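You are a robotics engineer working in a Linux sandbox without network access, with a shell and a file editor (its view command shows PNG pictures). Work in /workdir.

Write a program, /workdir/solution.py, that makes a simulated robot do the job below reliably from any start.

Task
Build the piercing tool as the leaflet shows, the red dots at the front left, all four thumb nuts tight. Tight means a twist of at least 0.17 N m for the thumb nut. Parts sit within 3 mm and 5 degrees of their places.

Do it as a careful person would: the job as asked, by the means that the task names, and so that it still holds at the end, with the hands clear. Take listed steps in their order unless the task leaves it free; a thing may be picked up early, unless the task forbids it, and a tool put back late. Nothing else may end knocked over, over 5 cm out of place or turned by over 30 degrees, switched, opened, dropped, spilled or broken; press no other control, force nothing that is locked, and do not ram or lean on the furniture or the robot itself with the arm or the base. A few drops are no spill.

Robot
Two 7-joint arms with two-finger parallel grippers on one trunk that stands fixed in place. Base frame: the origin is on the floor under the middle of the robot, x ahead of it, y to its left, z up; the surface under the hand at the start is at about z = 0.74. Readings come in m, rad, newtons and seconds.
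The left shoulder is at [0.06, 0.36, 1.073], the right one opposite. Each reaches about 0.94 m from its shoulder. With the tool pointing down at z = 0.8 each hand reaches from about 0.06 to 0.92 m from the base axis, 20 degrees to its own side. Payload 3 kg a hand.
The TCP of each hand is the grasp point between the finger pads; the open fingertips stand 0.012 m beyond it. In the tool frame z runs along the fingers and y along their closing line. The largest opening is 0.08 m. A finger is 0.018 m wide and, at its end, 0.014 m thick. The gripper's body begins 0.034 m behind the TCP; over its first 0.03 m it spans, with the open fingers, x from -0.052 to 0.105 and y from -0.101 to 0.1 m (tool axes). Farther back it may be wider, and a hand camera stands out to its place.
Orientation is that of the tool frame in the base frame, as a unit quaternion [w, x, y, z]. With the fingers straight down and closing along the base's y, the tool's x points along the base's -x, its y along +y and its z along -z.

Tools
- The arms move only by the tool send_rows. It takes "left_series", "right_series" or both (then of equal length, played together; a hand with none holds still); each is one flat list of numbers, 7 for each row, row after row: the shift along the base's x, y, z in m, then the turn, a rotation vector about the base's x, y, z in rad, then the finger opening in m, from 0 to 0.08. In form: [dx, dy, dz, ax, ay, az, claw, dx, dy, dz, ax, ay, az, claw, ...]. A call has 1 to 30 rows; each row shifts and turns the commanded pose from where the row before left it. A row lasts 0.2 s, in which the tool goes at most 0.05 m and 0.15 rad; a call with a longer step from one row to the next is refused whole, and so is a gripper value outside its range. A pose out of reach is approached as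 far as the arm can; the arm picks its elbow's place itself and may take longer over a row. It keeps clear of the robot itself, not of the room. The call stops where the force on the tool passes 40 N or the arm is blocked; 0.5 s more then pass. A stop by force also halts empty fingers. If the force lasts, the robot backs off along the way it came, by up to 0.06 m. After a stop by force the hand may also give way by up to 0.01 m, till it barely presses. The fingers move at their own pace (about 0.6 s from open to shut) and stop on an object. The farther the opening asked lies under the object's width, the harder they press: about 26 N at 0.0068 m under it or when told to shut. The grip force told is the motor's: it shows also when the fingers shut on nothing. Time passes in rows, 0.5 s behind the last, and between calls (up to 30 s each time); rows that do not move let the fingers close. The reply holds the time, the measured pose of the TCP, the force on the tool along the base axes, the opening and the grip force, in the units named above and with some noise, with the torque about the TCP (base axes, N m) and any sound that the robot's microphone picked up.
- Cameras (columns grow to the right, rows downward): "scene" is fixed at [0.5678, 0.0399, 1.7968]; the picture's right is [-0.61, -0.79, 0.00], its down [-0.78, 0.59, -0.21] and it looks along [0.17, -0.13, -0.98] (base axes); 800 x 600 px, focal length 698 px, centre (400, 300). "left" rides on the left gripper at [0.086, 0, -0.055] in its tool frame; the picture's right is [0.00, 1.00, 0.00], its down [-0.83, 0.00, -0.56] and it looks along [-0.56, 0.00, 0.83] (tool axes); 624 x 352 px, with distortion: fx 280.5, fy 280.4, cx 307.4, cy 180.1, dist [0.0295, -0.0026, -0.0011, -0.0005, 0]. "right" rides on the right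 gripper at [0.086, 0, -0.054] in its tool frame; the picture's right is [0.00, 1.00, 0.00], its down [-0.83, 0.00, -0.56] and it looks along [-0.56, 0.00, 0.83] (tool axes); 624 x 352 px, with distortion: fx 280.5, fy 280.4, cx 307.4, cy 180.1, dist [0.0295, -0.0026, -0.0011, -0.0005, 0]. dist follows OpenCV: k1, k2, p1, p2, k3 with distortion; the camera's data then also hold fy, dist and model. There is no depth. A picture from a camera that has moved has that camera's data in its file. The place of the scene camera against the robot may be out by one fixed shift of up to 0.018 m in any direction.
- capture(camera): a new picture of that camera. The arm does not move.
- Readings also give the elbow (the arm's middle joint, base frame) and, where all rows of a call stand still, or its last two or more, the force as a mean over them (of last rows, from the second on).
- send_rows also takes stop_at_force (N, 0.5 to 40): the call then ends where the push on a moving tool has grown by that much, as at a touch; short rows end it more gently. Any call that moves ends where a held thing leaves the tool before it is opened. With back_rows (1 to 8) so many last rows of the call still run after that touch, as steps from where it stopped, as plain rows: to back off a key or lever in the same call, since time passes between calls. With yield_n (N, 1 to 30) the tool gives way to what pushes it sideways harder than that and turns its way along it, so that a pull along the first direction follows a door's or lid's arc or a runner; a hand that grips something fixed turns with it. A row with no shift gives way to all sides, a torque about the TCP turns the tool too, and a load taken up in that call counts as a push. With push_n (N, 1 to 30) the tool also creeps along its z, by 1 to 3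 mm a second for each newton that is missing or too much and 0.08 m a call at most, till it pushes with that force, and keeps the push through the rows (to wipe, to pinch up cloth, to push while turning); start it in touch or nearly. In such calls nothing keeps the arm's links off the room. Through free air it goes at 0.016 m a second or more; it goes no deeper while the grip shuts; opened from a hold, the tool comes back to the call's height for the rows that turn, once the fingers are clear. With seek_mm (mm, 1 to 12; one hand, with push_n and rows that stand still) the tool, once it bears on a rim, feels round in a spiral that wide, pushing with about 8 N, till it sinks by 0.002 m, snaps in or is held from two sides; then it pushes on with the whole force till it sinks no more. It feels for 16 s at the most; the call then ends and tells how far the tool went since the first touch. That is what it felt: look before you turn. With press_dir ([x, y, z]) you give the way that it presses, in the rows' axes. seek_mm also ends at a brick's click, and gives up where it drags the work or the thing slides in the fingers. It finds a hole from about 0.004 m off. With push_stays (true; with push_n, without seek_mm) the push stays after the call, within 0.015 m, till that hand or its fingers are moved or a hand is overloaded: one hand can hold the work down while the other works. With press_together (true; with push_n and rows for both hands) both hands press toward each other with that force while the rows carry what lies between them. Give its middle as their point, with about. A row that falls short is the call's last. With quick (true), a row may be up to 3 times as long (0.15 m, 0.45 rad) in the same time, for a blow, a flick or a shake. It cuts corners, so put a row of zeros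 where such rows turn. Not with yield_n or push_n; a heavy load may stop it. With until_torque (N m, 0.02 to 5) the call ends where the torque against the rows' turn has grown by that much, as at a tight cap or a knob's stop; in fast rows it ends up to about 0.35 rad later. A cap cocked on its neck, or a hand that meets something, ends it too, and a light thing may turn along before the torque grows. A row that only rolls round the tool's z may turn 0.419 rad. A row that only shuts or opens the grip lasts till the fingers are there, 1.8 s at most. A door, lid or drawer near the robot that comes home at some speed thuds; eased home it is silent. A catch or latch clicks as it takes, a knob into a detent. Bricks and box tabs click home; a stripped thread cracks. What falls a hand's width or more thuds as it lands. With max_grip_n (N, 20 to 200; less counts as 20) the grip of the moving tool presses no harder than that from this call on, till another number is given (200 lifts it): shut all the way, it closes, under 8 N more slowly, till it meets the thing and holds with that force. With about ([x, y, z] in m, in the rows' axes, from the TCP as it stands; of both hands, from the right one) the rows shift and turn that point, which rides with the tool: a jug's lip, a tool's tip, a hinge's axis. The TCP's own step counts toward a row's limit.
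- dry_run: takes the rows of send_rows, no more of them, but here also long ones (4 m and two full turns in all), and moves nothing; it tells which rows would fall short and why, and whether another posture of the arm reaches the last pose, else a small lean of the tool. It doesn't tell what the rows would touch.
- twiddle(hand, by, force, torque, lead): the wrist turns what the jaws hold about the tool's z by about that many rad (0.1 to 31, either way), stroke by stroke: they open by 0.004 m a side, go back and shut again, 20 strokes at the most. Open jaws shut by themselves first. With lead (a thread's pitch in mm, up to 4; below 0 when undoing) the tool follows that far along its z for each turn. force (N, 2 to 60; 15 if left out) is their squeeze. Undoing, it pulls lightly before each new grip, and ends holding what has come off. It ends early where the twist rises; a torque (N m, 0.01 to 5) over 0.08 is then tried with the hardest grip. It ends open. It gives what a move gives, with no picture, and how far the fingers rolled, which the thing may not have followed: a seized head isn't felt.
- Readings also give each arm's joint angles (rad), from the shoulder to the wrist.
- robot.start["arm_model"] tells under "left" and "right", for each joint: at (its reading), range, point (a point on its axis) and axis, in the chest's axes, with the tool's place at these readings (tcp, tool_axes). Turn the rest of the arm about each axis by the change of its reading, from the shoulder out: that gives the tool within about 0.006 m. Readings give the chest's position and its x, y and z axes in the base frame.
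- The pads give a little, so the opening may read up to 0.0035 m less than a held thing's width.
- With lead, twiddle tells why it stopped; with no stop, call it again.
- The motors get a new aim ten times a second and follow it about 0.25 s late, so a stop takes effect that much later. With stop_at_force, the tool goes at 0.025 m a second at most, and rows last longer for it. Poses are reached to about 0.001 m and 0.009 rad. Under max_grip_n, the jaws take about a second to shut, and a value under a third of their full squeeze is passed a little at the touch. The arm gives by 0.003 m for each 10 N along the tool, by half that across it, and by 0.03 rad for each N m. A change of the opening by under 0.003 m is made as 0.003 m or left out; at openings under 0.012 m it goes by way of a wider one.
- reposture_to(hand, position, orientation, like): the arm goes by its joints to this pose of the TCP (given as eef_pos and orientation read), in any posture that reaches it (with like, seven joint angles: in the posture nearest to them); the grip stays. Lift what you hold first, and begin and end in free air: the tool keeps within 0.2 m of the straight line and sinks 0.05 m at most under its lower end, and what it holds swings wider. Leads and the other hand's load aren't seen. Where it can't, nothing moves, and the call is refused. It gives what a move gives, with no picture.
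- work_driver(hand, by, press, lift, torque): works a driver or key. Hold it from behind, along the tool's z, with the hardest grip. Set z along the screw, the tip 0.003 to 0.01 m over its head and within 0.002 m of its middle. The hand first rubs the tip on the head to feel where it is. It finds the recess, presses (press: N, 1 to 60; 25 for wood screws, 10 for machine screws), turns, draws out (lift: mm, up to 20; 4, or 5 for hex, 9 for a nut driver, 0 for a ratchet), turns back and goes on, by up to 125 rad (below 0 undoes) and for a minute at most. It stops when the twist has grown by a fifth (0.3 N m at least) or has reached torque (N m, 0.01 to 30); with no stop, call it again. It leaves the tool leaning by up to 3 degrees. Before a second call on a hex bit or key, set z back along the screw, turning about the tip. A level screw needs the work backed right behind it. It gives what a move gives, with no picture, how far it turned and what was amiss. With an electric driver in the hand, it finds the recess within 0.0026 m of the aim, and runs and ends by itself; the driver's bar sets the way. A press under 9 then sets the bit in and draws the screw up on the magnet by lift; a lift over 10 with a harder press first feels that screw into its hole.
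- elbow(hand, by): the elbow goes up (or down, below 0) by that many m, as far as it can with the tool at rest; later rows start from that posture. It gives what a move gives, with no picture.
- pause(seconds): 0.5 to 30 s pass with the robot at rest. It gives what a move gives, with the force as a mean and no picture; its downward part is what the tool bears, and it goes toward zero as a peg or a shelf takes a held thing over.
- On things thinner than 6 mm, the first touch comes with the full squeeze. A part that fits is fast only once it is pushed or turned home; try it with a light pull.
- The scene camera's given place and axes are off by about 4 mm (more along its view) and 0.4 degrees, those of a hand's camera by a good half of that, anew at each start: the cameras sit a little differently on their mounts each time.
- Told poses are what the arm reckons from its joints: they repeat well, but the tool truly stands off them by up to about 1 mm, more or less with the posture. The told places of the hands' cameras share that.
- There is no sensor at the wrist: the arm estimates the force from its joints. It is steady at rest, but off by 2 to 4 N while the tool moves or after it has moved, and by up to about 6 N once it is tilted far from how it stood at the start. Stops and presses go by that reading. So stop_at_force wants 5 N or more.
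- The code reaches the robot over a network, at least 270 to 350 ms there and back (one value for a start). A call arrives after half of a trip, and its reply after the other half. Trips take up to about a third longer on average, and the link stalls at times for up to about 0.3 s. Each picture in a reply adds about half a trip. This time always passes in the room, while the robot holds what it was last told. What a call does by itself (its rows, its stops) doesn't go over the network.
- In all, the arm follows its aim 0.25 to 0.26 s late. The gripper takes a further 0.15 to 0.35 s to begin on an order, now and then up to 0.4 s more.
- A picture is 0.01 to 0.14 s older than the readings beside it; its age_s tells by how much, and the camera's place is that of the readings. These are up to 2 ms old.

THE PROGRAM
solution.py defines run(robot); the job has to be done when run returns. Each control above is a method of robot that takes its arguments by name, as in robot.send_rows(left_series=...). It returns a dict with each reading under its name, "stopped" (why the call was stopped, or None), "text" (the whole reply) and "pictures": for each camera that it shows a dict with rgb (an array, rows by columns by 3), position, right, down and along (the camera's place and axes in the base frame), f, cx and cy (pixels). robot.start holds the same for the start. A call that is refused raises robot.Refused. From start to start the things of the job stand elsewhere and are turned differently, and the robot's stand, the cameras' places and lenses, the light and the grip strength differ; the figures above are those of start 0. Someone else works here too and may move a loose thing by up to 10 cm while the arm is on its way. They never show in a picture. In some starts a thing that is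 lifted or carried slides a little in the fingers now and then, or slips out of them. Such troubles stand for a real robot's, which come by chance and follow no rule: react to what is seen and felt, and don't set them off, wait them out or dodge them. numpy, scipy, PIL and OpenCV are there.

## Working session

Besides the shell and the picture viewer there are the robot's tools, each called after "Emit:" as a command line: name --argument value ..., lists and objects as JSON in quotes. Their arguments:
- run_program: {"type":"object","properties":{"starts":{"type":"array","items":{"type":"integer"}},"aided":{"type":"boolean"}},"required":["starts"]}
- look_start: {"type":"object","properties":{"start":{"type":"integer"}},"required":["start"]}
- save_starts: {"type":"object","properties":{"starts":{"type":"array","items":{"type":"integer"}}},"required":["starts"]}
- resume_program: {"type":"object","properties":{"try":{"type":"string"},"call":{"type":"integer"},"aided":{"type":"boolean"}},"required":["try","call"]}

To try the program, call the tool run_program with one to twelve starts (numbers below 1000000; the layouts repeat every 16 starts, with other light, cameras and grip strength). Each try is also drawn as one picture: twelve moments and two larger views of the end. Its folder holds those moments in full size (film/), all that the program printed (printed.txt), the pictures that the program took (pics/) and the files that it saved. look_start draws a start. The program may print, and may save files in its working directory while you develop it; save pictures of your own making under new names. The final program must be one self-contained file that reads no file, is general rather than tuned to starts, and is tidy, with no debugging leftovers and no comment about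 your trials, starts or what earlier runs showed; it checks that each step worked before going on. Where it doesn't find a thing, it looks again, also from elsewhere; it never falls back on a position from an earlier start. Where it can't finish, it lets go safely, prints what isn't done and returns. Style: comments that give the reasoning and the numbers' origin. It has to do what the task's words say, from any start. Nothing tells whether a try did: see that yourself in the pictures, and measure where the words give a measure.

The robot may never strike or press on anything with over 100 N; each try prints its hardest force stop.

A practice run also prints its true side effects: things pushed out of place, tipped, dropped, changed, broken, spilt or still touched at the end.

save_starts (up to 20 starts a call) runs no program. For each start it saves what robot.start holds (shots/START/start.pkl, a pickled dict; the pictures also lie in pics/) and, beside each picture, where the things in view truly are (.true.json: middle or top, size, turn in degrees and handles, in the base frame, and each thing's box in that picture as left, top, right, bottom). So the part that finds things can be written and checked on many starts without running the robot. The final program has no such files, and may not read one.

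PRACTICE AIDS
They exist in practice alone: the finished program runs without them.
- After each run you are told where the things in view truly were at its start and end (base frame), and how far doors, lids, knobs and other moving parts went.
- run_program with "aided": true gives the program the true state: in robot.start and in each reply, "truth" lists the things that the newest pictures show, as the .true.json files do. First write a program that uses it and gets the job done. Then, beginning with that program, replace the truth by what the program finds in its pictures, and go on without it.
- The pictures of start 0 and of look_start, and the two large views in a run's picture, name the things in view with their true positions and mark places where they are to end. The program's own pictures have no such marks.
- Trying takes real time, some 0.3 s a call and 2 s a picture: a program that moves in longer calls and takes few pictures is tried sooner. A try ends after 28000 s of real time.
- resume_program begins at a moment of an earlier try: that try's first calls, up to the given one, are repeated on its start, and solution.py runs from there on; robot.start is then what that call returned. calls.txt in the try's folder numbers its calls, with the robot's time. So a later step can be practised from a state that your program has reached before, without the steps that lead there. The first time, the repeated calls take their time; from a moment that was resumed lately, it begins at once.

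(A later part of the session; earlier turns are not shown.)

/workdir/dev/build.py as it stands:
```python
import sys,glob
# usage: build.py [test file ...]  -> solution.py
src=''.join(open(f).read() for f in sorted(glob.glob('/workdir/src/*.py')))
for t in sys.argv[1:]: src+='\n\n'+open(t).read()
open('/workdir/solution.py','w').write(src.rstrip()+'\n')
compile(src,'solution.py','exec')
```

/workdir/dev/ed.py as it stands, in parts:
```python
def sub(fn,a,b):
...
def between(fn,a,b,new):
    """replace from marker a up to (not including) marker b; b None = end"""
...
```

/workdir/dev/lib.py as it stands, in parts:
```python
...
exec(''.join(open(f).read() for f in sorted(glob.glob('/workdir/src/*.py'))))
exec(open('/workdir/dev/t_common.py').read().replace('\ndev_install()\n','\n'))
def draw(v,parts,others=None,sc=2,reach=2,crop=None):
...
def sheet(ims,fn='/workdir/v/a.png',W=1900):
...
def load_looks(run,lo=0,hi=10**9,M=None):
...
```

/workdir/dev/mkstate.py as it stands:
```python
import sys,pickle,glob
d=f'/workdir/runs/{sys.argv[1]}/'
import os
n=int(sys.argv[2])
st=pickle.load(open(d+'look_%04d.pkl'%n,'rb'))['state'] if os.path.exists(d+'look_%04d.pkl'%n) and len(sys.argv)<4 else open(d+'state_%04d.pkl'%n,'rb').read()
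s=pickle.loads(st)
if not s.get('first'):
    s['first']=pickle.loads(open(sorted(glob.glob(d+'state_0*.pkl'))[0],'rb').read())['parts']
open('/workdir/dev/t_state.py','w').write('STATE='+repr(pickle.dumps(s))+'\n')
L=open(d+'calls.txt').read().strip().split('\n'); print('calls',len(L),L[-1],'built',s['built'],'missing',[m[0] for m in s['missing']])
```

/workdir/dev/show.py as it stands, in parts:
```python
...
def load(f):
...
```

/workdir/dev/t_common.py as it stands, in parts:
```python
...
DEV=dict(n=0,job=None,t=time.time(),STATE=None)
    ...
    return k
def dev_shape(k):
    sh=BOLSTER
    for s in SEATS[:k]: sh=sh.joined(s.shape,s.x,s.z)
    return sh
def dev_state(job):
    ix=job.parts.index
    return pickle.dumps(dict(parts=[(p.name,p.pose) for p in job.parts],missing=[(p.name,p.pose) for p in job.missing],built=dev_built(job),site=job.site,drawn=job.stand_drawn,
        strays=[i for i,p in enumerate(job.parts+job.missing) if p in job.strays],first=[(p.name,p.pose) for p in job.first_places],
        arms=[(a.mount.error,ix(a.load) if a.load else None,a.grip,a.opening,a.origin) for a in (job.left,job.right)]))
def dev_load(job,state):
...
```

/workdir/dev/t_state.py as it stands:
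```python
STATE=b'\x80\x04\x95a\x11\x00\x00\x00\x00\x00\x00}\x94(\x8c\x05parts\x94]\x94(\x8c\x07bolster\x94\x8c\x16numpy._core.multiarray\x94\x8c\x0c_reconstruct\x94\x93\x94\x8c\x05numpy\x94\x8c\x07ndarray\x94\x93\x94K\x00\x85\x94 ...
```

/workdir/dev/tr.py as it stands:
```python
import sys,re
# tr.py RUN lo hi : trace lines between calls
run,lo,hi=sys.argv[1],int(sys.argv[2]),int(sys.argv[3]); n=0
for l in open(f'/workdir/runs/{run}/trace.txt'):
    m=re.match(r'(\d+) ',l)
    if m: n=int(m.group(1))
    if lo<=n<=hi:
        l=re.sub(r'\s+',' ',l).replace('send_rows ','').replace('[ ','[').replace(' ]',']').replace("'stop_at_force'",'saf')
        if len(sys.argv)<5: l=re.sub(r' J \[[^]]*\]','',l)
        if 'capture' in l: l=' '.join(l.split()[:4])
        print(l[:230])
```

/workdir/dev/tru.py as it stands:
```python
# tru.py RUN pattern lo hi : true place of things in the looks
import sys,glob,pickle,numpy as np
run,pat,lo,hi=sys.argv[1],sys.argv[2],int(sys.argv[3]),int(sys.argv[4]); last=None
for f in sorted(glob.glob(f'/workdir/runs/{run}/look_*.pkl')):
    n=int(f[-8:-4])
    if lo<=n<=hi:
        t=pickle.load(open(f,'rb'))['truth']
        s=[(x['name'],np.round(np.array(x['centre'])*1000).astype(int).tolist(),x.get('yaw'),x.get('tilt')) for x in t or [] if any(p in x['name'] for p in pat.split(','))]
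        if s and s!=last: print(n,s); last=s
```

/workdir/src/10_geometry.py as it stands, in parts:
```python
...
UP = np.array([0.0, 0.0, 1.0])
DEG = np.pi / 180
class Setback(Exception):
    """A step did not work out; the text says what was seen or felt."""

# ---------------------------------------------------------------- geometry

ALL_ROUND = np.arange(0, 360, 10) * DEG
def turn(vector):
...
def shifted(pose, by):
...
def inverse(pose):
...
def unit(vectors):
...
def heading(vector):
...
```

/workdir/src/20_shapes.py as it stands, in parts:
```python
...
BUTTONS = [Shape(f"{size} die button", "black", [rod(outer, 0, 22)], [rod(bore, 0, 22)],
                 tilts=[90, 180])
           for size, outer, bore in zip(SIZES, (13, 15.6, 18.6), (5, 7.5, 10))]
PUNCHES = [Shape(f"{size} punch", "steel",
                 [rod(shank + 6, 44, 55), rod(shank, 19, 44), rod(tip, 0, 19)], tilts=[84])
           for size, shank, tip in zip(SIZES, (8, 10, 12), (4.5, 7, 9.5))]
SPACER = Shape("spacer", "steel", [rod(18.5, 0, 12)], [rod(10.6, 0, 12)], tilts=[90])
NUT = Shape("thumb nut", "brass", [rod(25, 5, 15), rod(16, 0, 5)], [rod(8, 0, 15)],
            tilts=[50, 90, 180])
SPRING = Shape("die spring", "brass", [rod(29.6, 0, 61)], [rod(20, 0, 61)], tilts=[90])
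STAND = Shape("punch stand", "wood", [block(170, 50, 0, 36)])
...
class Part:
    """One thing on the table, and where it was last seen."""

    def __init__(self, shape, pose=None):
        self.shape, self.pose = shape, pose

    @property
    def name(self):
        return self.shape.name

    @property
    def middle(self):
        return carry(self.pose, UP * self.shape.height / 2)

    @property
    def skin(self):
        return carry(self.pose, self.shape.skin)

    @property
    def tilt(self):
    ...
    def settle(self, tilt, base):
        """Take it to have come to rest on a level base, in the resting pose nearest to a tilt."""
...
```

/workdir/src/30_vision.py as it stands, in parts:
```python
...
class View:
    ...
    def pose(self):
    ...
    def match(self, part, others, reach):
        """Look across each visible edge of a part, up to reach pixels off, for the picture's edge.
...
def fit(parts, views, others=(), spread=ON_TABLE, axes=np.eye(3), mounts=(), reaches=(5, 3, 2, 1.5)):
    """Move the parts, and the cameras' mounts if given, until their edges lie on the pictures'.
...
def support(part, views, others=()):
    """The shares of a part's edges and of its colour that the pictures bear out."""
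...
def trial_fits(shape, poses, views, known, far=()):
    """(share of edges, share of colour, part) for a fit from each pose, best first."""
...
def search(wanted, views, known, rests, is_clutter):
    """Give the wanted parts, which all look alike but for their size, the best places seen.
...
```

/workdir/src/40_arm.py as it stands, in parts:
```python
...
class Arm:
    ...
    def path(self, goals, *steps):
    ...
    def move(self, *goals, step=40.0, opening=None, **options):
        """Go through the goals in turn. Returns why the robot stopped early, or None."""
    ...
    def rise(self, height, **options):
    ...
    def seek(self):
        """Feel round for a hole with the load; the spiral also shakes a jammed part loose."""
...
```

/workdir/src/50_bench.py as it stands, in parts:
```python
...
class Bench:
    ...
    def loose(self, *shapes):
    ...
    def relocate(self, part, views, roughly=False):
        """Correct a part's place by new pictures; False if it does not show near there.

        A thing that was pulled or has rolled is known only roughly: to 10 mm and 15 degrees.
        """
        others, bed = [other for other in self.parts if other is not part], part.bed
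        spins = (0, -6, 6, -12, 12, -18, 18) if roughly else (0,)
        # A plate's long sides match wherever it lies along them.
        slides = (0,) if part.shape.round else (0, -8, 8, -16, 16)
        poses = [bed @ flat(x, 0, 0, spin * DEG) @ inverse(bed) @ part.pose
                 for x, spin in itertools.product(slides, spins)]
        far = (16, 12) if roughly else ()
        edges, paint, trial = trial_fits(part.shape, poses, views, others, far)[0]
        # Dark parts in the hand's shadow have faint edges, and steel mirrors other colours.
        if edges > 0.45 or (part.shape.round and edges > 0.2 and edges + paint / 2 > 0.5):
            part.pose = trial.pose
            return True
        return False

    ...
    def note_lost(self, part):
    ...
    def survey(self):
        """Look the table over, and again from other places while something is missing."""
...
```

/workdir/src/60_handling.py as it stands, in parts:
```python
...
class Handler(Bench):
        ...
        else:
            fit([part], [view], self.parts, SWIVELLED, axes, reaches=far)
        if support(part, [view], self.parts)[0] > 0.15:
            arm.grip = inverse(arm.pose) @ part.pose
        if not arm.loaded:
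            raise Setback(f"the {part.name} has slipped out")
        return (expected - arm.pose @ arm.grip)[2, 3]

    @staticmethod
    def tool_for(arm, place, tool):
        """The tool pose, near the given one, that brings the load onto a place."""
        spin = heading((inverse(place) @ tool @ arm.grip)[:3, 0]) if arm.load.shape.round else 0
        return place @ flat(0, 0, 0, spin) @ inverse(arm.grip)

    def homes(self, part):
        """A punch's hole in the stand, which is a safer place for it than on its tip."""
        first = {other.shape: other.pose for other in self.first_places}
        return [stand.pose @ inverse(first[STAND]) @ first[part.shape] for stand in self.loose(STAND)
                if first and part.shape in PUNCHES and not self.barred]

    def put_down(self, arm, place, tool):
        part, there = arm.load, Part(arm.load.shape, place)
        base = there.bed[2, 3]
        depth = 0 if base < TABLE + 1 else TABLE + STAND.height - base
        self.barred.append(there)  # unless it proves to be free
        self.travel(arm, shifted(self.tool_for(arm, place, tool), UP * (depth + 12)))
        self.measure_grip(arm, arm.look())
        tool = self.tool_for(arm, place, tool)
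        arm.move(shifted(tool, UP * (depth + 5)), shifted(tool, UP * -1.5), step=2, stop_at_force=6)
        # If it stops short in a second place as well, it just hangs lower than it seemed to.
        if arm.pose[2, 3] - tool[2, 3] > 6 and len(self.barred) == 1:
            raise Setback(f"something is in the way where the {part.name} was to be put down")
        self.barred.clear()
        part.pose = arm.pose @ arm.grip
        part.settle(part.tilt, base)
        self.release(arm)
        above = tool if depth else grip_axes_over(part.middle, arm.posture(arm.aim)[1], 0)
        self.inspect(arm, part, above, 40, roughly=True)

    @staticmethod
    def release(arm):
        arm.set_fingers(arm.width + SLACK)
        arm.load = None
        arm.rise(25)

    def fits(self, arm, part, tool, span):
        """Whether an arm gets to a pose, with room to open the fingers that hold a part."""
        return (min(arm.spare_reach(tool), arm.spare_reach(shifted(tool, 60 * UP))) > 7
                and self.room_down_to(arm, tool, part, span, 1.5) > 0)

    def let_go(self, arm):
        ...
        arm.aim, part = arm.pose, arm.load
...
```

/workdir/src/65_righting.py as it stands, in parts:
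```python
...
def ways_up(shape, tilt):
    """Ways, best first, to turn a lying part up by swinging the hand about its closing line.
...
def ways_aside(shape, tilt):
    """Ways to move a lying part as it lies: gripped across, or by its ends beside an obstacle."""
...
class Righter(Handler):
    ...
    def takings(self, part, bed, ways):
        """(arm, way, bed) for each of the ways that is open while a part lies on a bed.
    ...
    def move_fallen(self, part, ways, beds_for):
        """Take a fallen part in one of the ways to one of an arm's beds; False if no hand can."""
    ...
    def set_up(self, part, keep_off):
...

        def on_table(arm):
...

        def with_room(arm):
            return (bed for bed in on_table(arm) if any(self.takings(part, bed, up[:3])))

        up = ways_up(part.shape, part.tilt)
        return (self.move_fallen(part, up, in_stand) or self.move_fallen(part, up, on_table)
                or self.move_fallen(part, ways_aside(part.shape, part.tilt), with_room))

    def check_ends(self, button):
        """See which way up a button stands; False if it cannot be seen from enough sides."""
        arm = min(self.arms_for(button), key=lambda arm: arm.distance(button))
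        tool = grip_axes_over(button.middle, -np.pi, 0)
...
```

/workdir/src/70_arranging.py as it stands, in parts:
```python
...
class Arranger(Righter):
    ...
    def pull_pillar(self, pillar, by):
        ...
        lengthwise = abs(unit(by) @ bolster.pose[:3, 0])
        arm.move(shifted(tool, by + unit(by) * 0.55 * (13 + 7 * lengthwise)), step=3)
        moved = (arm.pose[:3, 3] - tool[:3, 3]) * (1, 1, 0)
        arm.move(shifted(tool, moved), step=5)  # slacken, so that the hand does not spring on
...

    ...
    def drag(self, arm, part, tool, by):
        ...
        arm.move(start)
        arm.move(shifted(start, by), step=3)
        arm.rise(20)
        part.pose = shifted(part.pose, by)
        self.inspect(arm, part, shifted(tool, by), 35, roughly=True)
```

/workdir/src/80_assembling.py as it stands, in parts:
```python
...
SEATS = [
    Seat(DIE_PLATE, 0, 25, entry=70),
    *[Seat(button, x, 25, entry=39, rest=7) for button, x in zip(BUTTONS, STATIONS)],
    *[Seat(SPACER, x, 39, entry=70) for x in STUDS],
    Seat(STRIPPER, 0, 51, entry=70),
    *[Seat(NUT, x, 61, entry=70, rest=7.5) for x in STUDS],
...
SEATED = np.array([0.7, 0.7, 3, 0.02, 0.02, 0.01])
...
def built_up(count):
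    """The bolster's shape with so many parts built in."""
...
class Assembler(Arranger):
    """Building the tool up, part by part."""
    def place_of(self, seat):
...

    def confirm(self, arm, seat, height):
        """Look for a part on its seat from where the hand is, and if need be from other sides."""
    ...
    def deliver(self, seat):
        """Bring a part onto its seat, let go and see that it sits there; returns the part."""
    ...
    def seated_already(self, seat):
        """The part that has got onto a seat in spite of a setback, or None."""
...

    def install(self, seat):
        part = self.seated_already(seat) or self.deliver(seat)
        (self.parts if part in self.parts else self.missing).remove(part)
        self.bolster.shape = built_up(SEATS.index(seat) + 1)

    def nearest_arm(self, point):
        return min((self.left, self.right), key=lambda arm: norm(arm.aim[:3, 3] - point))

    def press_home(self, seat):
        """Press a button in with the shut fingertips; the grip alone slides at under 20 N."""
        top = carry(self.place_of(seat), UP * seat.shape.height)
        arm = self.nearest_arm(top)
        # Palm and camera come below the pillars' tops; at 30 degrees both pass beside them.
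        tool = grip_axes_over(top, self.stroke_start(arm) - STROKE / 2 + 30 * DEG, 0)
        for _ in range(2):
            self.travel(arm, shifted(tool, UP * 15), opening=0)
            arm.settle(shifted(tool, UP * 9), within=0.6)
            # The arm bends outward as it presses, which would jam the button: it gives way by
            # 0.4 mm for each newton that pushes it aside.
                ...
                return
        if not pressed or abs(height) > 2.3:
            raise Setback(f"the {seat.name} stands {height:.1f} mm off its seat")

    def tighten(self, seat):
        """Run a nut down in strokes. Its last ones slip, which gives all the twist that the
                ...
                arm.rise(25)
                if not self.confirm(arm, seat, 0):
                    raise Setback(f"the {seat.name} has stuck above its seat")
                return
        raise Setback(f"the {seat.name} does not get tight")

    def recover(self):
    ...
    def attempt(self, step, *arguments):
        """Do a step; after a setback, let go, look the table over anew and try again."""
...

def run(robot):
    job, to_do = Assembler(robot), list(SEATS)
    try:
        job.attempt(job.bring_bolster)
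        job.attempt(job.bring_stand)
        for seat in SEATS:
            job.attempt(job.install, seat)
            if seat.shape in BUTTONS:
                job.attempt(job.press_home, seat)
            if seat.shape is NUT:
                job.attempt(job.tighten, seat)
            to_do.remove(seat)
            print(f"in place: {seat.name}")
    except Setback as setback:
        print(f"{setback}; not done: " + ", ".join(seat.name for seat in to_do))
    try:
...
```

```bash
cd /workdir && cat > dev/dr.py <<'E'
# all drags: distance, tilt, force
import re,glob,sys,numpy as np
for f in sorted(glob.glob('/workdir/runs/0[4-9]*/trace.txt')):
    L=open(f).read().split('\n')
    for i,l in enumerate(L):
        if l.startswith('# drag') and 'plate' in l or l.startswith('# drag') and 'holder' in l:
            C=[x for x in L[i:i+40] if re.match(r'\d+ ',x)]
            k=[j for j,x in enumerate(C) if "'stop_at_force': 6" in x]
            if not k: continue
            def P(x):
                m=re.search(r'-> \[([^]]*)\] F (\[[^]]*\]).* J \[([^]]*)\](.*)',x); return np.array(m.group(1).split(),float),m.group(2),m.group(3).split(),m.group(4)
            p,F,J,_=P(C[k[0]+1]); p2,F2,J2,s=P(C[k[0]+2])
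            print(f.split('/')[3][2:],l.split("'")[3][:5],'r',round(np.hypot(p[0]-60,p[1]+360)),'elbow',J[3],F,'->',F2,'dz',round(p2[2]-p[2],1),s[:12])
E
python3 dev/dr.py
```

```text
8_start80 die p r 851 elbow 0.7 [-0.1, -1.6, 2.9] -> [2.9, 1.5, 2.7] dz 0.0   
8_start81 die p r 866 elbow 0.7 [-0.3, -0.7, 4.2] -> [1.9, -1.0, 4.5] dz 0.4   
8_start82 die p r 869 elbow 0.8 [-3.1, 2.0, 3.2] -> [4.5, 0.5, 4.0] dz 0.3   
8_start83 die p r 814 elbow 0.9 [-2.5, 0.3, 4.6] -> [3.1, -0.7, 5.7] dz 0.0   
8_start84 die p r 814 elbow 0.9 [-2.5, -0.7, 3.7] -> [3.1, -0.4, 3.2] dz 0.0   
8_start85 die p r 853 elbow 0.9 [0.8, -3.0, 2.0] -> [3.0, -1.6, 2.2] dz 0.2   
8_start86 die p r 873 elbow 0.8 [-0.6, -1.1, 5.6] -> [4.5, 0.9, 5.6] dz -0.2   
8_start87 die p r 816 elbow 0.9 [-3.8, -0.7, 3.1] -> [2.2, -0.3, 2.6] dz 0.1   
8_start89 strip r 801 elbow 1. [-2.0, -0.6, 5.8] -> [-0.1, -0.6, 1.8] dz 0.6  stopped in 
8_start89 strip r 801 elbow 1. [-0.1, -1.1, 6.6] -> [3.6, -0.4, 3.9] dz 0.0   
8_start89 die p r 875 elbow 0.8 [2.7, 0.1, 3.3] -> [4.6, 0.1, 5.5] dz 0.0   
8_start92 die p r 836 elbow 0.9 [1.3, -0.2, 0.5] -> [3.5, -0.2, 0.9] dz 0.2   
8_start93 die p r 848 elbow 0.8 [-2.3, -3.6, 5.7] -> [3.7, -0.8, 5.1] dz -0.2   
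8_start95 die p r 836 elbow 0.9 [-0.1, -0.9, 2.4] -> [4.6, 2.5, 3.9] dz 0.1   
8_start95 punch r 825 elbow 1.1 [1.0, -1.1, 5.2] -> [5.0, -0.8, 3.0] dz -0.2   
```

```bash
cd /workdir && python3 - <<'E'
exec(open('dev/ed.py').read())
# drags and pulls
sub(G,"""        arm.move(shifted(start, by), step=3)
        arm.rise(20)
""","""        arm.move(shifted(start, by), step=3, stop_at_force=20)
        by = (arm.pose - start)[:3, 3] * (1, 1, 0)
        arm.rise(20)
""")
sub(G,"""        arm.move(shifted(tool, by + unit(by) * 0.55 * (13 + 7 * lengthwise)), step=3)
""","""        give = 0.55 * (13 + 7 * lengthwise)
        arm.move(shifted(tool, by + give * unit(by)), step=3, stop_at_force=33)
""")
between(M,"    @staticmethod\n    def lower(","    def confirm(",'''    @staticmethod
    def draw_upright(arm, over):
        """A punch that leant in its stand leans between the pads too, by too little to be seen.
        Its tip, which has 1.5 mm of play or more, feels for the hole, whose wall then rights it."""
        ahead = np.cross(over[:3, 1], UP)
        for off in (3, -3, 6, -6):
            arm.rise(over[2, 3] - arm.aim[2, 3])
            arm.settle(shifted(over, off * ahead), within=0.6)
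            inside = shifted(over, -15 * UP)
            if not arm.move(shifted(inside, off * ahead), step=2, stop_at_force=6):
                arm.move(shifted(inside, -3 * np.sign(off) * ahead), step=1, stop_at_force=10)
                arm.move(inside, step=1)
                return

    def lower(self, arm, seat, tool):
        """Lower the load until it rests; True if that is as deep as it should be."""
        def height():
            return arm.pose[2, 3] - tool[2, 3] - seat.rest

        # A thread catches higher or lower, by its turn. A punch can only stick 5 mm up or more.
        slack = 3.3 if seat.shape in (NUT, *PUNCHES) else 2
        over = shifted(tool, UP * (seat.entry - seat.z + 3))
        arm.move(shifted(over, UP * 4), step=12)
        arm.settle(over, within=0.6)
        for _ in range(2):
            arm.move(shifted(tool, UP * (seat.rest - 3)), step=2, stop_at_force=6)
            if height() < 1.2:
                break
            if seat.shape in PUNCHES and arm.pose[2, 3] > over[2, 3] - 12:
                self.draw_upright(arm, over)
                continue
            arm.seek()
            tool = shifted(tool, (arm.pose - tool)[:3, 3] * (1, 1, 0))
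            if height() < slack:
                break
        return height() < slack and arm.loaded

    def shows_on(self, seat, highest, views):
        """Whether a part shows on its seat or up to so high above it, to the task's 3 mm."""
        others = [Part(built_up(SEATS.index(seat)), self.bolster.pose)]
        for height in np.unique([0, highest / 2, highest]):
            place = shifted(self.place_of(seat), UP * height)
            trial = Part(seat.shape, place)
            fit([trial], views, others, SEATED)
            edges, paint = support(trial, views, others)
            # An empty seat bears out up to 0.4 of the part's edges, but not its colour as well.
            if edges > 0.3 and edges + paint / 2 > 0.6 and abs(trial.pose - place)[:3, 3].max() < 3:
                return True
        return False

''')
E
cat dev/ix.py; python3 dev/ix.py; cat > dev/ak.py <<'E'
import pickle,numpy as np
I=pickle.load(open('/workdir/dev/index.pkl','rb'))
print(type(I),len(I)); x=I[0] if isinstance(I,list) else next(iter(I.items())); print(str(x)[:900])
E
python3 dev/ak.py
```

```text
# index of all looks: run, n, side, tool, truth -> dev/index.pkl
import glob,pickle,os,numpy as np
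fn='/workdir/dev/index.pkl'; ix=pickle.load(open(fn,'rb')) if os.path.exists(fn) else {}
for f in sorted(glob.glob('/workdir/runs/*/look_*.pkl')):
    k=(f.split('/')[-2],int(f[-8:-4]))
    if k not in ix:
        d=pickle.load(open(f,'rb')); s=pickle.loads(d['state'])
        ix[k]=dict(side=d['side'],tool=d['tool'],width=d['width'],built=s['built'],load=[None if a[1] is None else s['parts'][a[1]][0] for a in s['arms']],truth=[(x['name'],np.array(x['centre'])*1000,x['yaw'],x['tilt']) for x in d['truth'] or []])
ix={k:v for k,v in ix.items() if os.path.exists('/workdir/runs/'+k[0])}
pickle.dump(ix,open(fn,'wb')); print(len(ix))
7074
<class 'dict'> 7074
(('041_start64', 3), {'side': 'right', 'tool': array([[-9.84506313e-01,  2.16851611e-03, -1.75335730e-01,
         6.55600000e+02],
       [ 1.81643231e-03,  9.99995999e-01,  2.16851611e-03,
        -1.09500000e+02],
       [ 1.75339731e-01,  1.81643231e-03, -9.84506313e-01,
         9.60700000e+02],
       [ 0.00000000e+00,  0.00000000e+00,  0.00000000e+00,
         1.00000000e+00]]), 'width': 80.0, 'built': 0, 'load': [None, None], 'truth': [('bolster', array([ 793., -109.,  796.]), -82.0, 0), ('die plate', array([ 901., -270.,  747.]), -92.0, 0), ('small die button', array([678., 186., 751.]), -86.0, 0), ('small punch', array([881., 172., 773.]), -118.0, 0), ('medium die button', array([754.,  67., 751.]), -124.0, 0), ('medium punch', array([857., 128., 773.]), -118.0, 0), ('large die button', array([782., 107., 751.]), -69.0, 0), ('large punch', array([904., 216., 773.]), -118.0, 0),
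```

```bash
cd /workdir && cat > dev/ak.py <<'E'
# loose things in survey looks which are not upright on the table
import pickle,numpy as np,sys
I=pickle.load(open('/workdir/dev/index.pkl','rb')); seen={}
Z={'die plate':747,'stripper plate':745,'punch holder':761,'backing plate':750,'spacer':746,'thumb nut':747,'die spring':770}
for (run,n),v in sorted(I.items()):
    if len(sys.argv)>1 and not run.startswith(tuple(sys.argv[1:])): continue
    if any(v['load']) or v['tool'][2,3]<900: continue
    for name,c,yaw,tilt in v['truth']:
        if tilt>2:
            k=(run,name,tuple((c/6).round()),tilt//4)
            if k not in seen: seen[k]=1; print(run,n,name,c.round().astype(int),yaw,tilt)
E
python3 dev/ak.py
```

```text
041_start65 368 small die button [761 156 747] -10.0 90
041_start65 968 small die button [705  -3 776] -73.0 180
041_start67 595 die spring [752 281 755] -45.0 90
041_start67 824 die spring [ 699 -138  795] -143.0 180
041_start69 364 small punch [855 116 774] -86.0 4
044_start77 663 punch holder [595 -31 754] -89.0 124
044_start79 568 thumb nut [ 673 -130  772] -23.0 180
045_start74 79 spacer [657  28 774] -91.0 91
046_start74 73 spacer [657  28 774] -91.0 91
046_start74 73 thumb nut [ 691 -187  751] -46.0 52
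047_start74 84 spacer [642   8 750] 62.0 90
048_start80 318 small die button [662 208 747] -142.0 90
048_start80 402 small die button [713 234 751] -160.0 180
048_start80 477 small die button [698 -24 786] 169.0 168
048_start80 572 small die button [651 191 747] 174.0 90
048_start80 669 small die button [696 -23 786] 46.0 180
048_start83 338 medium die button [591  10 748] -45.0 90
048_start83 427 medium die button [582  12 748] 135.0 90
048_start85 724 small punch [855 115 774] -67.0 6
048_start85 838 small punch [617 -11 745] -95.0 84
048_start85 920 small punch [614 -10 745] -97.0 85
048_start85 1027 small punch [627 159 745] 141.0 84
048_start85 1115 small punch [635 135 745] 12.0 84
048_start87 462 spacer [731 184 746] 176.0 180
048_start87 684 spacer [ 696 -102  785] -43.0 180
048_start87 684 die spring [745 209 755] -52.0 90
048_start92 409 small punch [892 146 774] -100.0 4
048_start92 726 small punch [894 150 774] -103.0 4
```

```bash
cd /workdir && python3 - <<'E'
exec(open('dev/ed.py').read())
between(M,"    def install(self, seat):","    def nearest_arm(",'''    def install(self, seat):
        count = SEATS.index(seat)
        if self.bolster.shape is built_up(count):
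            part = self.seated_already(seat) or self.deliver(seat)
            (self.parts if part in self.parts else self.missing).remove(part)
            self.bolster.shape = built_up(count + 1)
        if seat.shape in BUTTONS:
            self.press_home(seat)
        if seat.shape is NUT:
            self.tighten(seat)

    def note_empty(self, seat):
        """Take back that a seat has got its part, so that the part is searched for."""
        self.bolster.shape = built_up(SEATS.index(seat))
        self.parts.append(Part(seat.shape, self.place_of(seat)))
        self.note_lost(self.parts[-1])

''')
sub(M,"""        if not pressed or abs(height) > 2.3:
            raise""","""        if height < -4:
            self.note_empty(seat)
        if not pressed or abs(height) > 2.3:
            raise""")
sub(M,"""                if not self.confirm(arm, seat, 0):
                    raise Setback(f"the {seat.name} has stuck above its seat")
                return
""","""                if self.confirm(arm, seat, 0):
                    return
                if not self.confirm(arm, seat, seat.rest):
                    self.note_empty(seat)
                raise Setback(f"the {seat.name} does not show down on its seat")
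""")
between(M,"def run(robot):",None,'''def run(robot):
    job, to_do = Assembler(robot), list(SEATS)
    try:
        job.attempt(job.bring_bolster)
        job.attempt(job.bring_stand)
        while to_do:
            job.attempt(job.install, to_do[0])
            print(f"in place: {to_do.pop(0).name}")
    except Setback as setback:
        print(f"{setback}; not done: " + ", ".join(seat.name for seat in to_do))
    try:
        job.recover()
    except Setback as setback:
        print(f"while drawing back: {setback}")
''')
between('dev/t_common.py',"def dev_shape(k):","def dev_state(","def dev_shape(k): return built_up(k)\n")
E
cat > dev/t_go.py <<'E'
def run(robot):
    job=Assembler(robot); k=dev_load(job,STATE); job.strays|=set(job.loose(BUTTONS[0]))
    try:
        job.recover(); job.survey()
        if k==0: job.attempt(job.bring_bolster); job.attempt(job.bring_stand)
        for seat in SEATS[k:k+COUNT]:
            job.attempt(job.install, seat); print('in place',seat.name,DEV['n'])
    except Setback as e: print(e)
    job.recover()
COUNT=1; DEV['max']=450
E
python3 dev/tr.py 048_start80 636 642 | cut -c1-150 | grep -v support; python3 dev/mkstate.py 048_start80 640; python3 dev/build.py dev/t_common.py dev/t_state.py dev/t_go.py
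```

```text
636 1234.6 l 4 [0. 0. 25.] 23.0 -> [646.1 198.3 785.8] F [-0.1, 2.0, 1.0] w 22.9 0.0 
637 1235.9 l 2 [0. 0. 36.7] 23.0 -> [646.1 198.1 822.7] F [1.1, 0.6, 1.3] w 22.9 0.1 
638 1237.7 l 5 [2.78 -8.03 0.] 80.0 -> [649.4 191.2 822.6] F [-1.8, 0.8, 1.1] w 79.6 0.1 
639 1239.3 l 2 [0. 0. -20.] 80.0 {saf: 15} -> [649.4 190.4 803.4] F [-0.4, 0.1, 0.6] w 79.6 0.0 
640 1239.3 capture l
641 1244.2 l 14 [-249.38 259.93 247.] 80.0 -> [401.8 449.8 1050.7] F [-0.7, 1.3, 0.9] w 79.6 0.1 
642 1246.0 reposture_to l 1 [0. 0. 0.] 0.0 {'like': [0.269, -0.082, 0.122, 2.255, 0.012, 0.969, 0.384], 'position': [0.4018, 0.4498, 1.0507], 'orienta
# chose left [648.28 193.88 751.] tilt 0 
# take ['left', 'small die button', ''] real 1238 
calls 893 893 1752.8 s reposture_to built 1 missing []
```

Emit:
resume_program --try "048_start80" --call 640 --aided true

```text
start 80: the program ran to its end; ended at 1764 s after 303 calls; force stops 0; side effects: none; picture: runs/050_start80/film.png
truly, at the start (base frame, m): bolster middle [0.793, -0.109, 0.796], turned -82.0 degrees; die plate middle [0.901, -0.27, 0.747], turned -92.0 degrees; small die button middle [0.678, 0.186, 0.751], turned -86.0 degrees; small punch middle [0.881, 0.172, 0.773], turned -118.0 degrees; medium die button middle [0.754, 0.067, 0.751], turned -124.0 degrees; medium punch middle [0.857, 0.128, 0.773], turned -118.0 degrees; large die button middle [0.782, 0.107, 0.751], turned -69.0 degrees; large punch middle [0.904, 0.216, 0.773], turned -118.0 degrees; spacer middle [0.608, -0.054, 0.746], turned -90.0 degrees; spacer middle [0.679, 0.127, 0.746], turned -55.0 degrees; stripper plate middle [0.75, -0.371, 0.745], turned -88.0 degrees; die spring middle [0.624, 0.12, 0.77], turned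 -118.0 degrees; die spring middle [0.719, 0.175, 0.77], turned -81.0 degrees; punch holder middle [0.767, -0.509, 0.761], turned -16.0 degrees; backing plate middle [0.654, -0.356, 0.75], turned -126.0 degrees; thumb nut middle [0.703, -0.031, 0.747], turned -60.0 degrees
truly, at the end (base frame, m): bolster middle [0.697, -0.049, 0.796], turned -90.0 degrees; die plate middle [0.697, -0.049, 0.772], turned -90.0 degrees; small die button middle [0.697, -0.023, 0.776], turned 100.0 degrees; small punch middle [0.881, 0.172, 0.773], turned -118.0 degrees; medium die button middle [0.79, 0.162, 0.751], turned -105.0 degrees; medium punch middle [0.857, 0.128, 0.773], turned -118.0 degrees; large die button middle [0.782, 0.107, 0.751], turned -69.0 degrees; large punch middle [0.904, 0.216, 0.773], turned -118.0 degrees; spacer middle [0.605, -0.111, 0.746], turned -89.0 degrees; spacer middle [0.679, 0.127, 0.746], turned -55.0 degrees; stripper plate middle [0.75, -0.371, 0.745], turned -88.0 degrees; die spring middle [0.624, 0.12, 0.77], turned -118.0 degrees; die spring middle [0.719, 0.175, 0.77], turned -81.0 degrees; punch holder middle [0.767, -0.509, 0.761], turned -16.0 degrees; backing plate middle [0.654, -0.356, 0.75], turned -126.0 degrees; thumb nut middle [0.6, 0.01, 0.747], turned -10.0 degrees
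setback: the fingers met something on the way to the small die button
in place small die button 296
```

```bash
cd /workdir && cat > dev/ev.sh <<'E'
#!/bin/bash
# events of a run
awk '/^[0-9]/{n=$1} /^# (free|rake|drag|set_up|SETBACK|install|move_fallen|check_ends|DROP|put_down|take|  upturned)/{print n,$0}' /workdir/runs/$1/trace.txt | sed "s/ real [0-9]*//; s/[][',#]//g" | awk -v lo=${2:-0} -v hi=${3:-99999} '$1>=lo && $1<=hi' | cut -c1-130
E
chmod +x dev/ev.sh; dev/ev.sh 050_start80; python3 dev/tru.py 050_start80 "small die" 0 400
```

```text
53  install small die button
76  free small die button
76  set_up small die button 
76  move_fallen small die button  
86  move_fallen small die button  
88  take left small die button 
97  put_down left  
110  free small die button
110  set_up small die button 
110  move_fallen small die button  
110  move_fallen small die button  
110  move_fallen small die button  
112  take left small die button 
124  SETBACK the fingers met something on the way to the small die button
179  install small die button
179  free small die button
179  set_up small die button 
179  move_fallen small die button  
179  move_fallen small die button  
179  move_fallen small die button  
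181  take left small die button 
195  put_down left  
209  free small die button
209  set_up small die button 
209  move_fallen small die button  
213  move_fallen small die button  
215  take left small die button 
223  put_down left  
259  take left small die button 
9 [('small die button', [648, 194, 751], 54.0, 180)]
101 [('small die button', [651, 189, 760], -176.0, 100)]
108 [('small die button', [654, 189, 747], 174.0, 90)]
200 [('small die button', [650, 191, 759], 54.0, 91)]
207 [('small die button', [651, 191, 747], 51.0, 90)]
227 [('small die button', [650, 191, 765], 113.0, 12)]
234 [('small die button', [651, 194, 751], 111.0, 0)]
272 [('small die button', [697, -22, 800], 101.0, 0)]
279 [('small die button', [696, -23, 782], 100.0, 1)]
```

```bash
cd /workdir && python3 dev/tr.py 050_start80 101 125 | cut -c1-170 | awk '!/support/ || (++c%7==1)'; cat dev/z1.py; SZ=300 python3 dev/z1.py 050_start80 "small die button" 108 $(ls runs/050_start80/look_01[12]*.pkl | sed 's/.*look_0//; s/.pkl//')
```

```text
101 1403.3 capture l
# measure_grip ['left', ''] real 98 
# support small die button [0.51 0.88] [651.93 199.21 762.75] 
# grip change [0.08 0.03 -0.1] [0. -0.01 -0.] 
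102 1406.5 l 8 [0.02 -0.03 -13.62] 0.0 {saf: 6} -> [651.9 197.1 760.2] F [0.0, 0.6, 4.2] w 12.8 27.9 stopped in row 8 (left hand): the force on the tool changed by as muc
103 1407.9 l 1 [0. 0. 0.] 22.8 -> [652. 197.1 760.4] F [-0.1, 0.6, 4.2] w 22.8 0.1 
104 1409.5 l 4 [0. 0. 25.] 22.8 -> [651.4 197.3 785.] F [-2.7, 0.3, 1.9] w 22.8 0.1 
105 1410.7 l 2 [0. 0. 47.8] 22.8 -> [651.3 197.1 832.7] F [0.9, 0.5, -0.4] w 22.8 0.0 
106 1413.3 l 8 [-0.86 -7.84 0.] 80.0 -> [650.4 189.1 832.8] F [-0.7, 0.4, 1.6] w 80.0 0.1 
107 1414.7 l 2 [0. 0. -14.62] 80.0 {saf: 15} -> [650.6 189.4 818.4] F [-2.2, 1.3, -0.2] w 80.0 0.1 
108 1414.7 capture l
# support small die button [0.45 0.5] [655.45 203.62 746.38] 
109 1419.9 l 15 [-251.04 260.74 231.62] 80.0 -> [400.1 449.4 1049.5] F [-0.7, 0.8, 1.4] w 80.0 0.1 
110 1421.5 reposture_to l 1 [0. 0. 0.] 0.0 {'like': [0.152, 0.031, 0.108, 2.224, -0.005, 0.887, 0.262], 'position': [0.4001, 0.4494, 1.0495], 'orientation': [0.0, -0.001,
# free ['small die button'] real 107 
# set_up ['small die button', ''] real 107 
# move_fallen ['small die button', '', ''] real 107 
# move_fallen ['small die button', '', ''] real 107 
# move_fallen ['small die button', '', ''] real 107 
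111 1421.5 dry_run l 7 [258.18 -260.21 -243.38] 80.0 -> [400.6 449.5 1049.3] F [-0.6, 1.2, 0.7] w 80.0 0.2 {'every row is in reach': ''} 
112 1421.5 dry_run l 15 [246.11 -263.27 -243.38] 80.0 -> [400.6 449.5 1049.3] F [-0.6, 1.2, 0.7] w 80.0 0.2 {'every row is in reach': ''} 
# take ['left', 'small die button', ''] real 107 
113 1428.9 l 25 [258.18 -260.21 -226.3] 80.0 -> [657.8 189.6 822.8] F [0.2, 0.1, 1.3] w 80.0 0.1 
114 1430.4 l 2 [0. 0. -17.08] 80.0 {saf: 15} -> [657.6 189.6 805.6] F [0.8, -0.3, 2.8] w 80.0 0.1 
115 1430.4 capture l
# support small die button [0. 0.] [653.53 200.08 746.38] 
116 1432.2 l 2 [0. 0. 27.08] 80.0 -> [657. 190. 832.2] F [0.5, 1.2, 1.0] w 80.0 0.1 
117 1436.3 l 13 [-4.98 0.47 0.] 80.0 -> [652.6 189.2 831.6] F [0.7, 0.3, 0.4] w 80.0 0.0 
118 1437.7 l 2 [1.2 0.57 -13.22] 80.0 {saf: 15} -> [653.7 190.3 818.4] F [0.8, 0.8, 1.0] w 80.0 0.0 
119 1437.7 capture l
120 1439.3 l 1 [0. 0. 14.62] 80.0 -> [653.3 190.5 832.8] F [1.0, 0.7, 0.7] w 80.0 0.0 
121 1442.9 l 14 [5.81 -2.91 0.] 80.0 -> [659.7 187.2 833.6] F [-1.3, 1.6, -0.5] w 80.0 0.1 
122 1445.0 l 3 [0. 0. -32.08] 80.0 {saf: 15} -> [659.1 186.8 801.] F [0.5, 0.7, 0.8] w 80.0 0.0 
123 1446.8 l 1 [0. 0. 0.] 32.0 -> [659.1 186.8 801.] F [0.2, 0.8, 0.8] w 32.0 0.0 
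124 1450.1 l 12 [0. 0. -45.] 32.0 {saf: 10} -> [659.7 186.6 764.5] F [0.3, 1.4, 1.3] w 32.0 0.0 stopped in row 12 (left hand): the force on the tool changed by as much as
# SETBACK the fingers met something on the way to the small die button 
# let_go ['left'] real 119 
125 1451.5 l 1 [0. 0. 0.] 42.0 -> [658.8 187.3 764.2] F [0.4, 1.7, 1.2] w 42.0 0.2 
# z1.py RUN name n... : zoomed crops round the true place of a thing
exec(open('/workdir/dev/lib.py').read())
SZ=int(os.environ.get("SZ",300))
def zoom(v,name,r=22,sc=6,gamma=0.5):
    out=[]
    for x in v.d['truth']:
        if x['name']==name:
            c=np.array(x['centre'])*1000; uv=v.project(c[None])[0]; d=norm(c-v.pose[:3,3]); k=r*280/d
            M=np.array([[-k/(SZ/2),0,uv[0]+k],[0,-k/(SZ/2),uv[1]+k]])
            im=cv2.warpAffine(v.d['pic']['rgb'][...,::-1].copy(),M,(SZ,SZ),flags=cv2.INTER_CUBIC|cv2.WARP_INVERSE_MAP)
            im=(255*(im/255)**gamma).astype(np.uint8)
            cv2.putText(im,'%d t%s'%(v.n,x['tilt']),(3,18),0,0.6,(0,255,255),2); out.append(im)
    return out
if __name__=='__main__':
    ims=[]
    for a in sys.argv[1:]:
        if '_start' in a: run=a
        elif not a.isdigit(): name=a
        else: ims+=zoom(load_look(f'/workdir/runs/{run}/look_%04d.pkl'%int(a)),name,r=float(os.environ.get('R',22)))
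    sheet(ims,W=1800)
```

View /workdir/v/a.png

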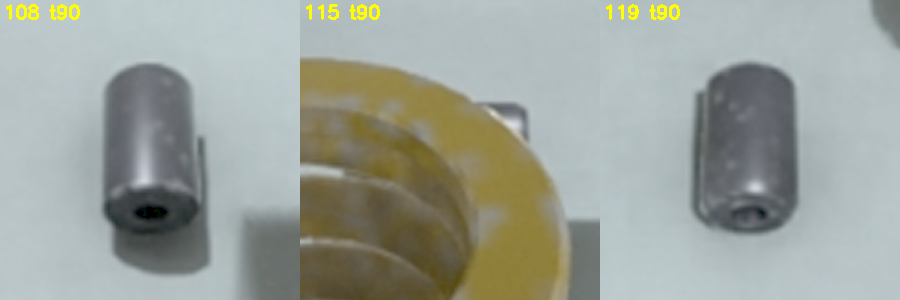

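```bash
cd /workdir && cat > dev/c9.py <<'E'
exec(open('/workdir/dev/lib.py').read())
vs=load_looks('050_start80',115,119)
job=vs[-1].job; b=job.loose(BUTTONS[0])[0]; others=[p for p in job.parts if p is not b]
print(b.middle,heading(b.pose[:3,2])/DEG)
b0=Part(b.shape,b.pose)
print(job.relocate(b,vs,True),b.middle,heading(b.pose[:3,2])/DEG,support(b,vs,others))
e,p,t=trial_fits(b.shape,[b0.pose],vs,others)[0]; print(e,p,t.middle,heading(t.pose[:3,2])/DEG)
sheet([draw(vs[1],[x],others,sc=6,crop=20) for x in (b0,b,t)])
E
python3 dev/c9.py
```

```text
[653.8  189.77 746.38] -95.40304855164325
True [654.75 188.01 746.38] -103.33964102699888 (np.float64(0.4748858447488584), np.float64(0.8529411764705882))
0.732876712328767 0.8235294117647058 [653.75 188.18 746.38] -96.6759447949516
```

View /workdir/v/a.png

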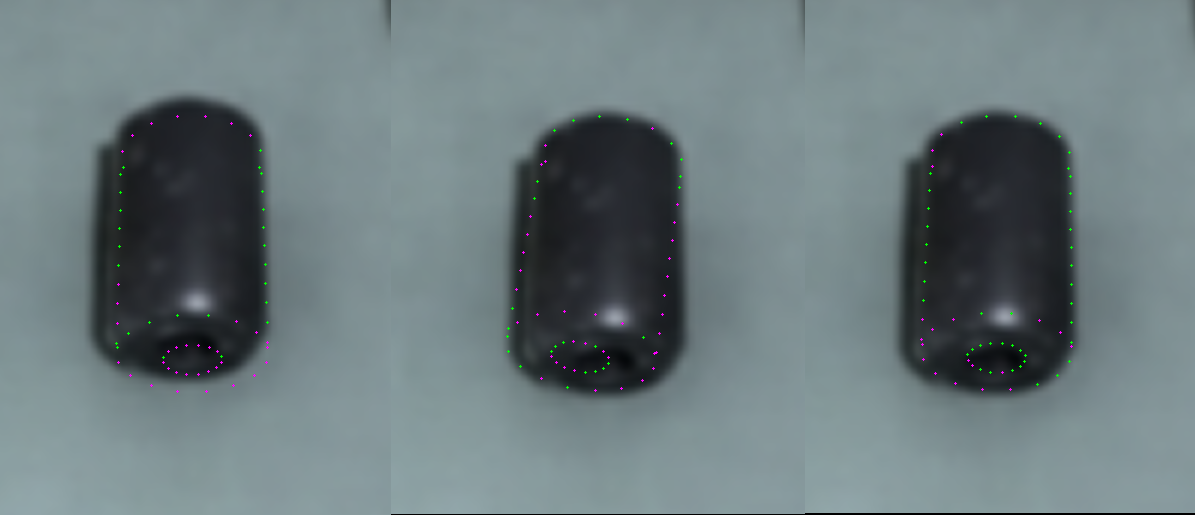

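```bash
cd /workdir && python3 - <<'E'
exec(open('dev/ed.py').read())
sub(B,"""        far = (16, 12) if roughly else ()
        edges, paint, trial = trial_fits(part.shape, poses, views, others, far)[0]
""","""        # A far-reaching fit may catch on a shadow's edge, so the near one is always tried too.
        edges, paint, trial = max((trial_fits(part.shape, poses, views, others, far)[0]
                                   for far in [(), (16, 12)][:1 + roughly]), key=first)
""")
sub('10_geometry.py','''# ---------------------------------------------------------------- geometry
''','''def first(option):
    """The key for ranking options, which are tuples that begin with their merit or cost."""
    return option[0]


# ---------------------------------------------------------------- geometry
''')
import re,glob
for f in glob.glob('src/*.py'):
    s=open(f).read()
    s=re.sub(r"key=lambda (\w+): \1\[0\]([,)])",r"key=first\2",s)
    s=re.sub(r"key=lambda (\w+): -\1\[0\]([,)])",r"key=first, reverse=True\2",s)
    open(f,'w').write(s)
between(H,"    def homes(","    def put_down(",'''    def homes(self, part):
        """A punch's hole in the stand, which is a safer place for it than on its tip."""
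        was = {other.shape: other.pose for other in self.first_places}
        return [stand.pose @ inverse(was[STAND]) @ was[part.shape] for stand in self.loose(STAND)
                if was and part.shape in PUNCHES and not self.barred]

''')
between(R,"        def with_room(arm):","    def check_ends(",'''        def with_room(arm):
            return (bed for bed in on_table(arm) if any(self.takings(part, bed, last_swing[:3])))

        up, last_swing = (ways_up(part.shape, tilt) for tilt in (part.tilt, min(part.tilt, 1.6)))
        plans = [(up, on_table), (ways_aside(part.shape, part.tilt), with_room)]
        if self.homes(part) or part.upturned:
            plans.insert(0, (up, with_room if part.upturned else in_stand))
        return any(self.move_fallen(part, *plan) for plan in plans)

''')
sub(S,'''    @property
    def bed(self):''','''    @property
    def upturned(self):
        return self.tilt > 135 * DEG

    @property
    def bed(self):''')
E
grep -n "first\b" src/*.py | grep -v '"""\|#' | cut -c1-150; grep -n "upturned" src/65*.py
```

```text
src/10_geometry.py:18:def first(option):
src/30_vision.py:292:                  key=first, reverse=True)
src/30_vision.py:327:    for edges, trial in sorted(found, key=first, reverse=True):
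src/40_arm.py:135:        for first in range(0, len(path) - 1, 30):
src/40_arm.py:136:            piece = path[first:first + 31]
src/50_bench.py:131:                                   for far in [(), (16, 12)][:1 + roughly]), key=first)
src/60_handling.py:54:        for _, spot, yaw in sorted(options, key=first):
src/60_handling.py:107:        return max(plans, key=first, default=None)
src/65_righting.py:43:        ways += sorted(options, key=first, reverse=True)[:1]
src/65_righting.py:44:    return [way for _, way in sorted(ways, key=first, reverse=True)]
src/70_arranging.py:129:        return min(options, key=first)[1]
src/70_arranging.py:144:        for _, arm, tool in sorted(options, key=first):
src/70_arranging.py:222:        by = min(options, key=first)[1]
21:    askew, by up to 0.4 of the angle at which it would tip over. An upturned one takes two swings.
68:        upturned, two_ended = part.tilt > 135 * DEG, part.shape in (SPACER, SPRING)
69:        spins = ALL_ROUND[::3] if upturned else (0, np.pi) if two_ended else (0,)
112:        if self.homes(part) or part.upturned:
113:            plans.insert(0, (up, with_room if part.upturned else in_stand))
125:        upturned = chamfer_is_up(button, views, [p for p in self.parts if p is not button])
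126:        button.settle(np.pi * upturned, button.bed[2, 3])
127:        if not upturned:
```

```bash
cd /workdir && python3 - <<'E'
exec(open('dev/ed.py').read())
sub(A,"""        for first in range(0, len(path) - 1, 30):
            piece = path[first:first + 31]""","""        for done in range(0, len(path) - 1, 30):
            piece = path[done:done + 31]""")
sub(R,"""        upturned, two_ended = part.tilt > 135 * DEG, part.shape in (SPACER, SPRING)
        spins = ALL_ROUND[::3] if upturned else""","""        two_ended = part.shape in (SPACER, SPRING)
        spins = ALL_ROUND[::3] if part.upturned else""")
sub(R,"""        up, last_swing = (ways_up(part.shape, tilt) for tilt in (part.tilt, min(part.tilt, 1.6)))
""","""        up = ways_up(part.shape, part.tilt)
        last_swing = ways_up(part.shape, 90 * DEG) if part.upturned else up
""")
E
python3 dev/mkstate.py 048_start85 770 s; python3 dev/build.py dev/t_common.py dev/t_state.py dev/t_go.py
```

```text
calls 1381 1381 3084.8 s reposture_to built 12 missing []
```

Emit:
resume_program --try "048_start85" --call 770 --aided true

```text
start 85: the program ran to its end; ended at 1814 s after 87 calls; force stops 0; side effects: none; picture: runs/051_start85/film.png
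truly, at the start (base frame, m): bolster middle [0.766, -0.135, 0.796], turned -104.0 degrees; die plate middle [0.901, -0.229, 0.747], turned -110.0 degrees; small die button middle [0.815, 0.198, 0.751], turned -90.0 degrees; small punch middle [0.879, 0.109, 0.773], turned -86.0 degrees; medium die button middle [0.816, 0.088, 0.751], turned -80.0 degrees; medium punch middle [0.883, 0.059, 0.773], turned -86.0 degrees; large die button middle [0.791, 0.03, 0.751], turned -57.0 degrees; large punch middle [0.876, 0.159, 0.773], turned -86.0 degrees; spacer middle [0.748, 0.092, 0.746], turned -101.0 degrees; spacer middle [0.584, 0.05, 0.746], turned -55.0 degrees; stripper plate middle [0.766, -0.374, 0.745], turned -121.0 degrees; die spring middle [0.691, 0.173, 0.77], turned -113.0 degrees; die spring middle [0.785, 0.25, 0.77], turned -63.0 degrees; punch holder middle [0.726, -0.511, 0.761], turned 15.0 degrees; backing plate middle [0.626, -0.361, 0.75], turned -109.0 degrees; thumb nut middle [0.667, -0.008, 0.747], turned -77.0 degrees
truly, at the end (base frame, m): bolster middle [0.703, -0.027, 0.796], turned -87.0 degrees; die plate middle [0.703, -0.027, 0.772], turned -87.0 degrees; small punch middle [0.702, -0.001, 0.824], turned 33.0 degrees; medium punch middle [0.855, 0.065, 0.773], turned -90.0 degrees; large die button middle [0.704, -0.052, 0.776], turned -86.0 degrees; large punch middle [0.856, 0.165, 0.773], turned -91.0 degrees; spacer middle [0.705, -0.079, 0.785], turned 58.0 degrees; stripper plate middle [0.702, -0.027, 0.796], turned -87.0 degrees; die spring middle [0.696, 0.07, 0.795], turned -127.0 degrees; die spring middle [0.707, -0.125, 0.795], turned 127.0 degrees; punch holder middle [0.703, -0.027, 0.847], turned -87.0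 degrees; backing plate middle [0.626, -0.361, 0.75], turned -109.0 degrees; thumb nut middle [0.7, 0.025, 0.808], turned 26.0 degrees; thumb nut middle [0.705, -0.079, 0.808], turned -16.0 degrees; thumb nut middle [0.625, -0.145, 0.747], turned -89.0 degrees; thumb nut middle [0.623, -0.199, 0.747], turned -70.0 degrees
in place small punch 80
```

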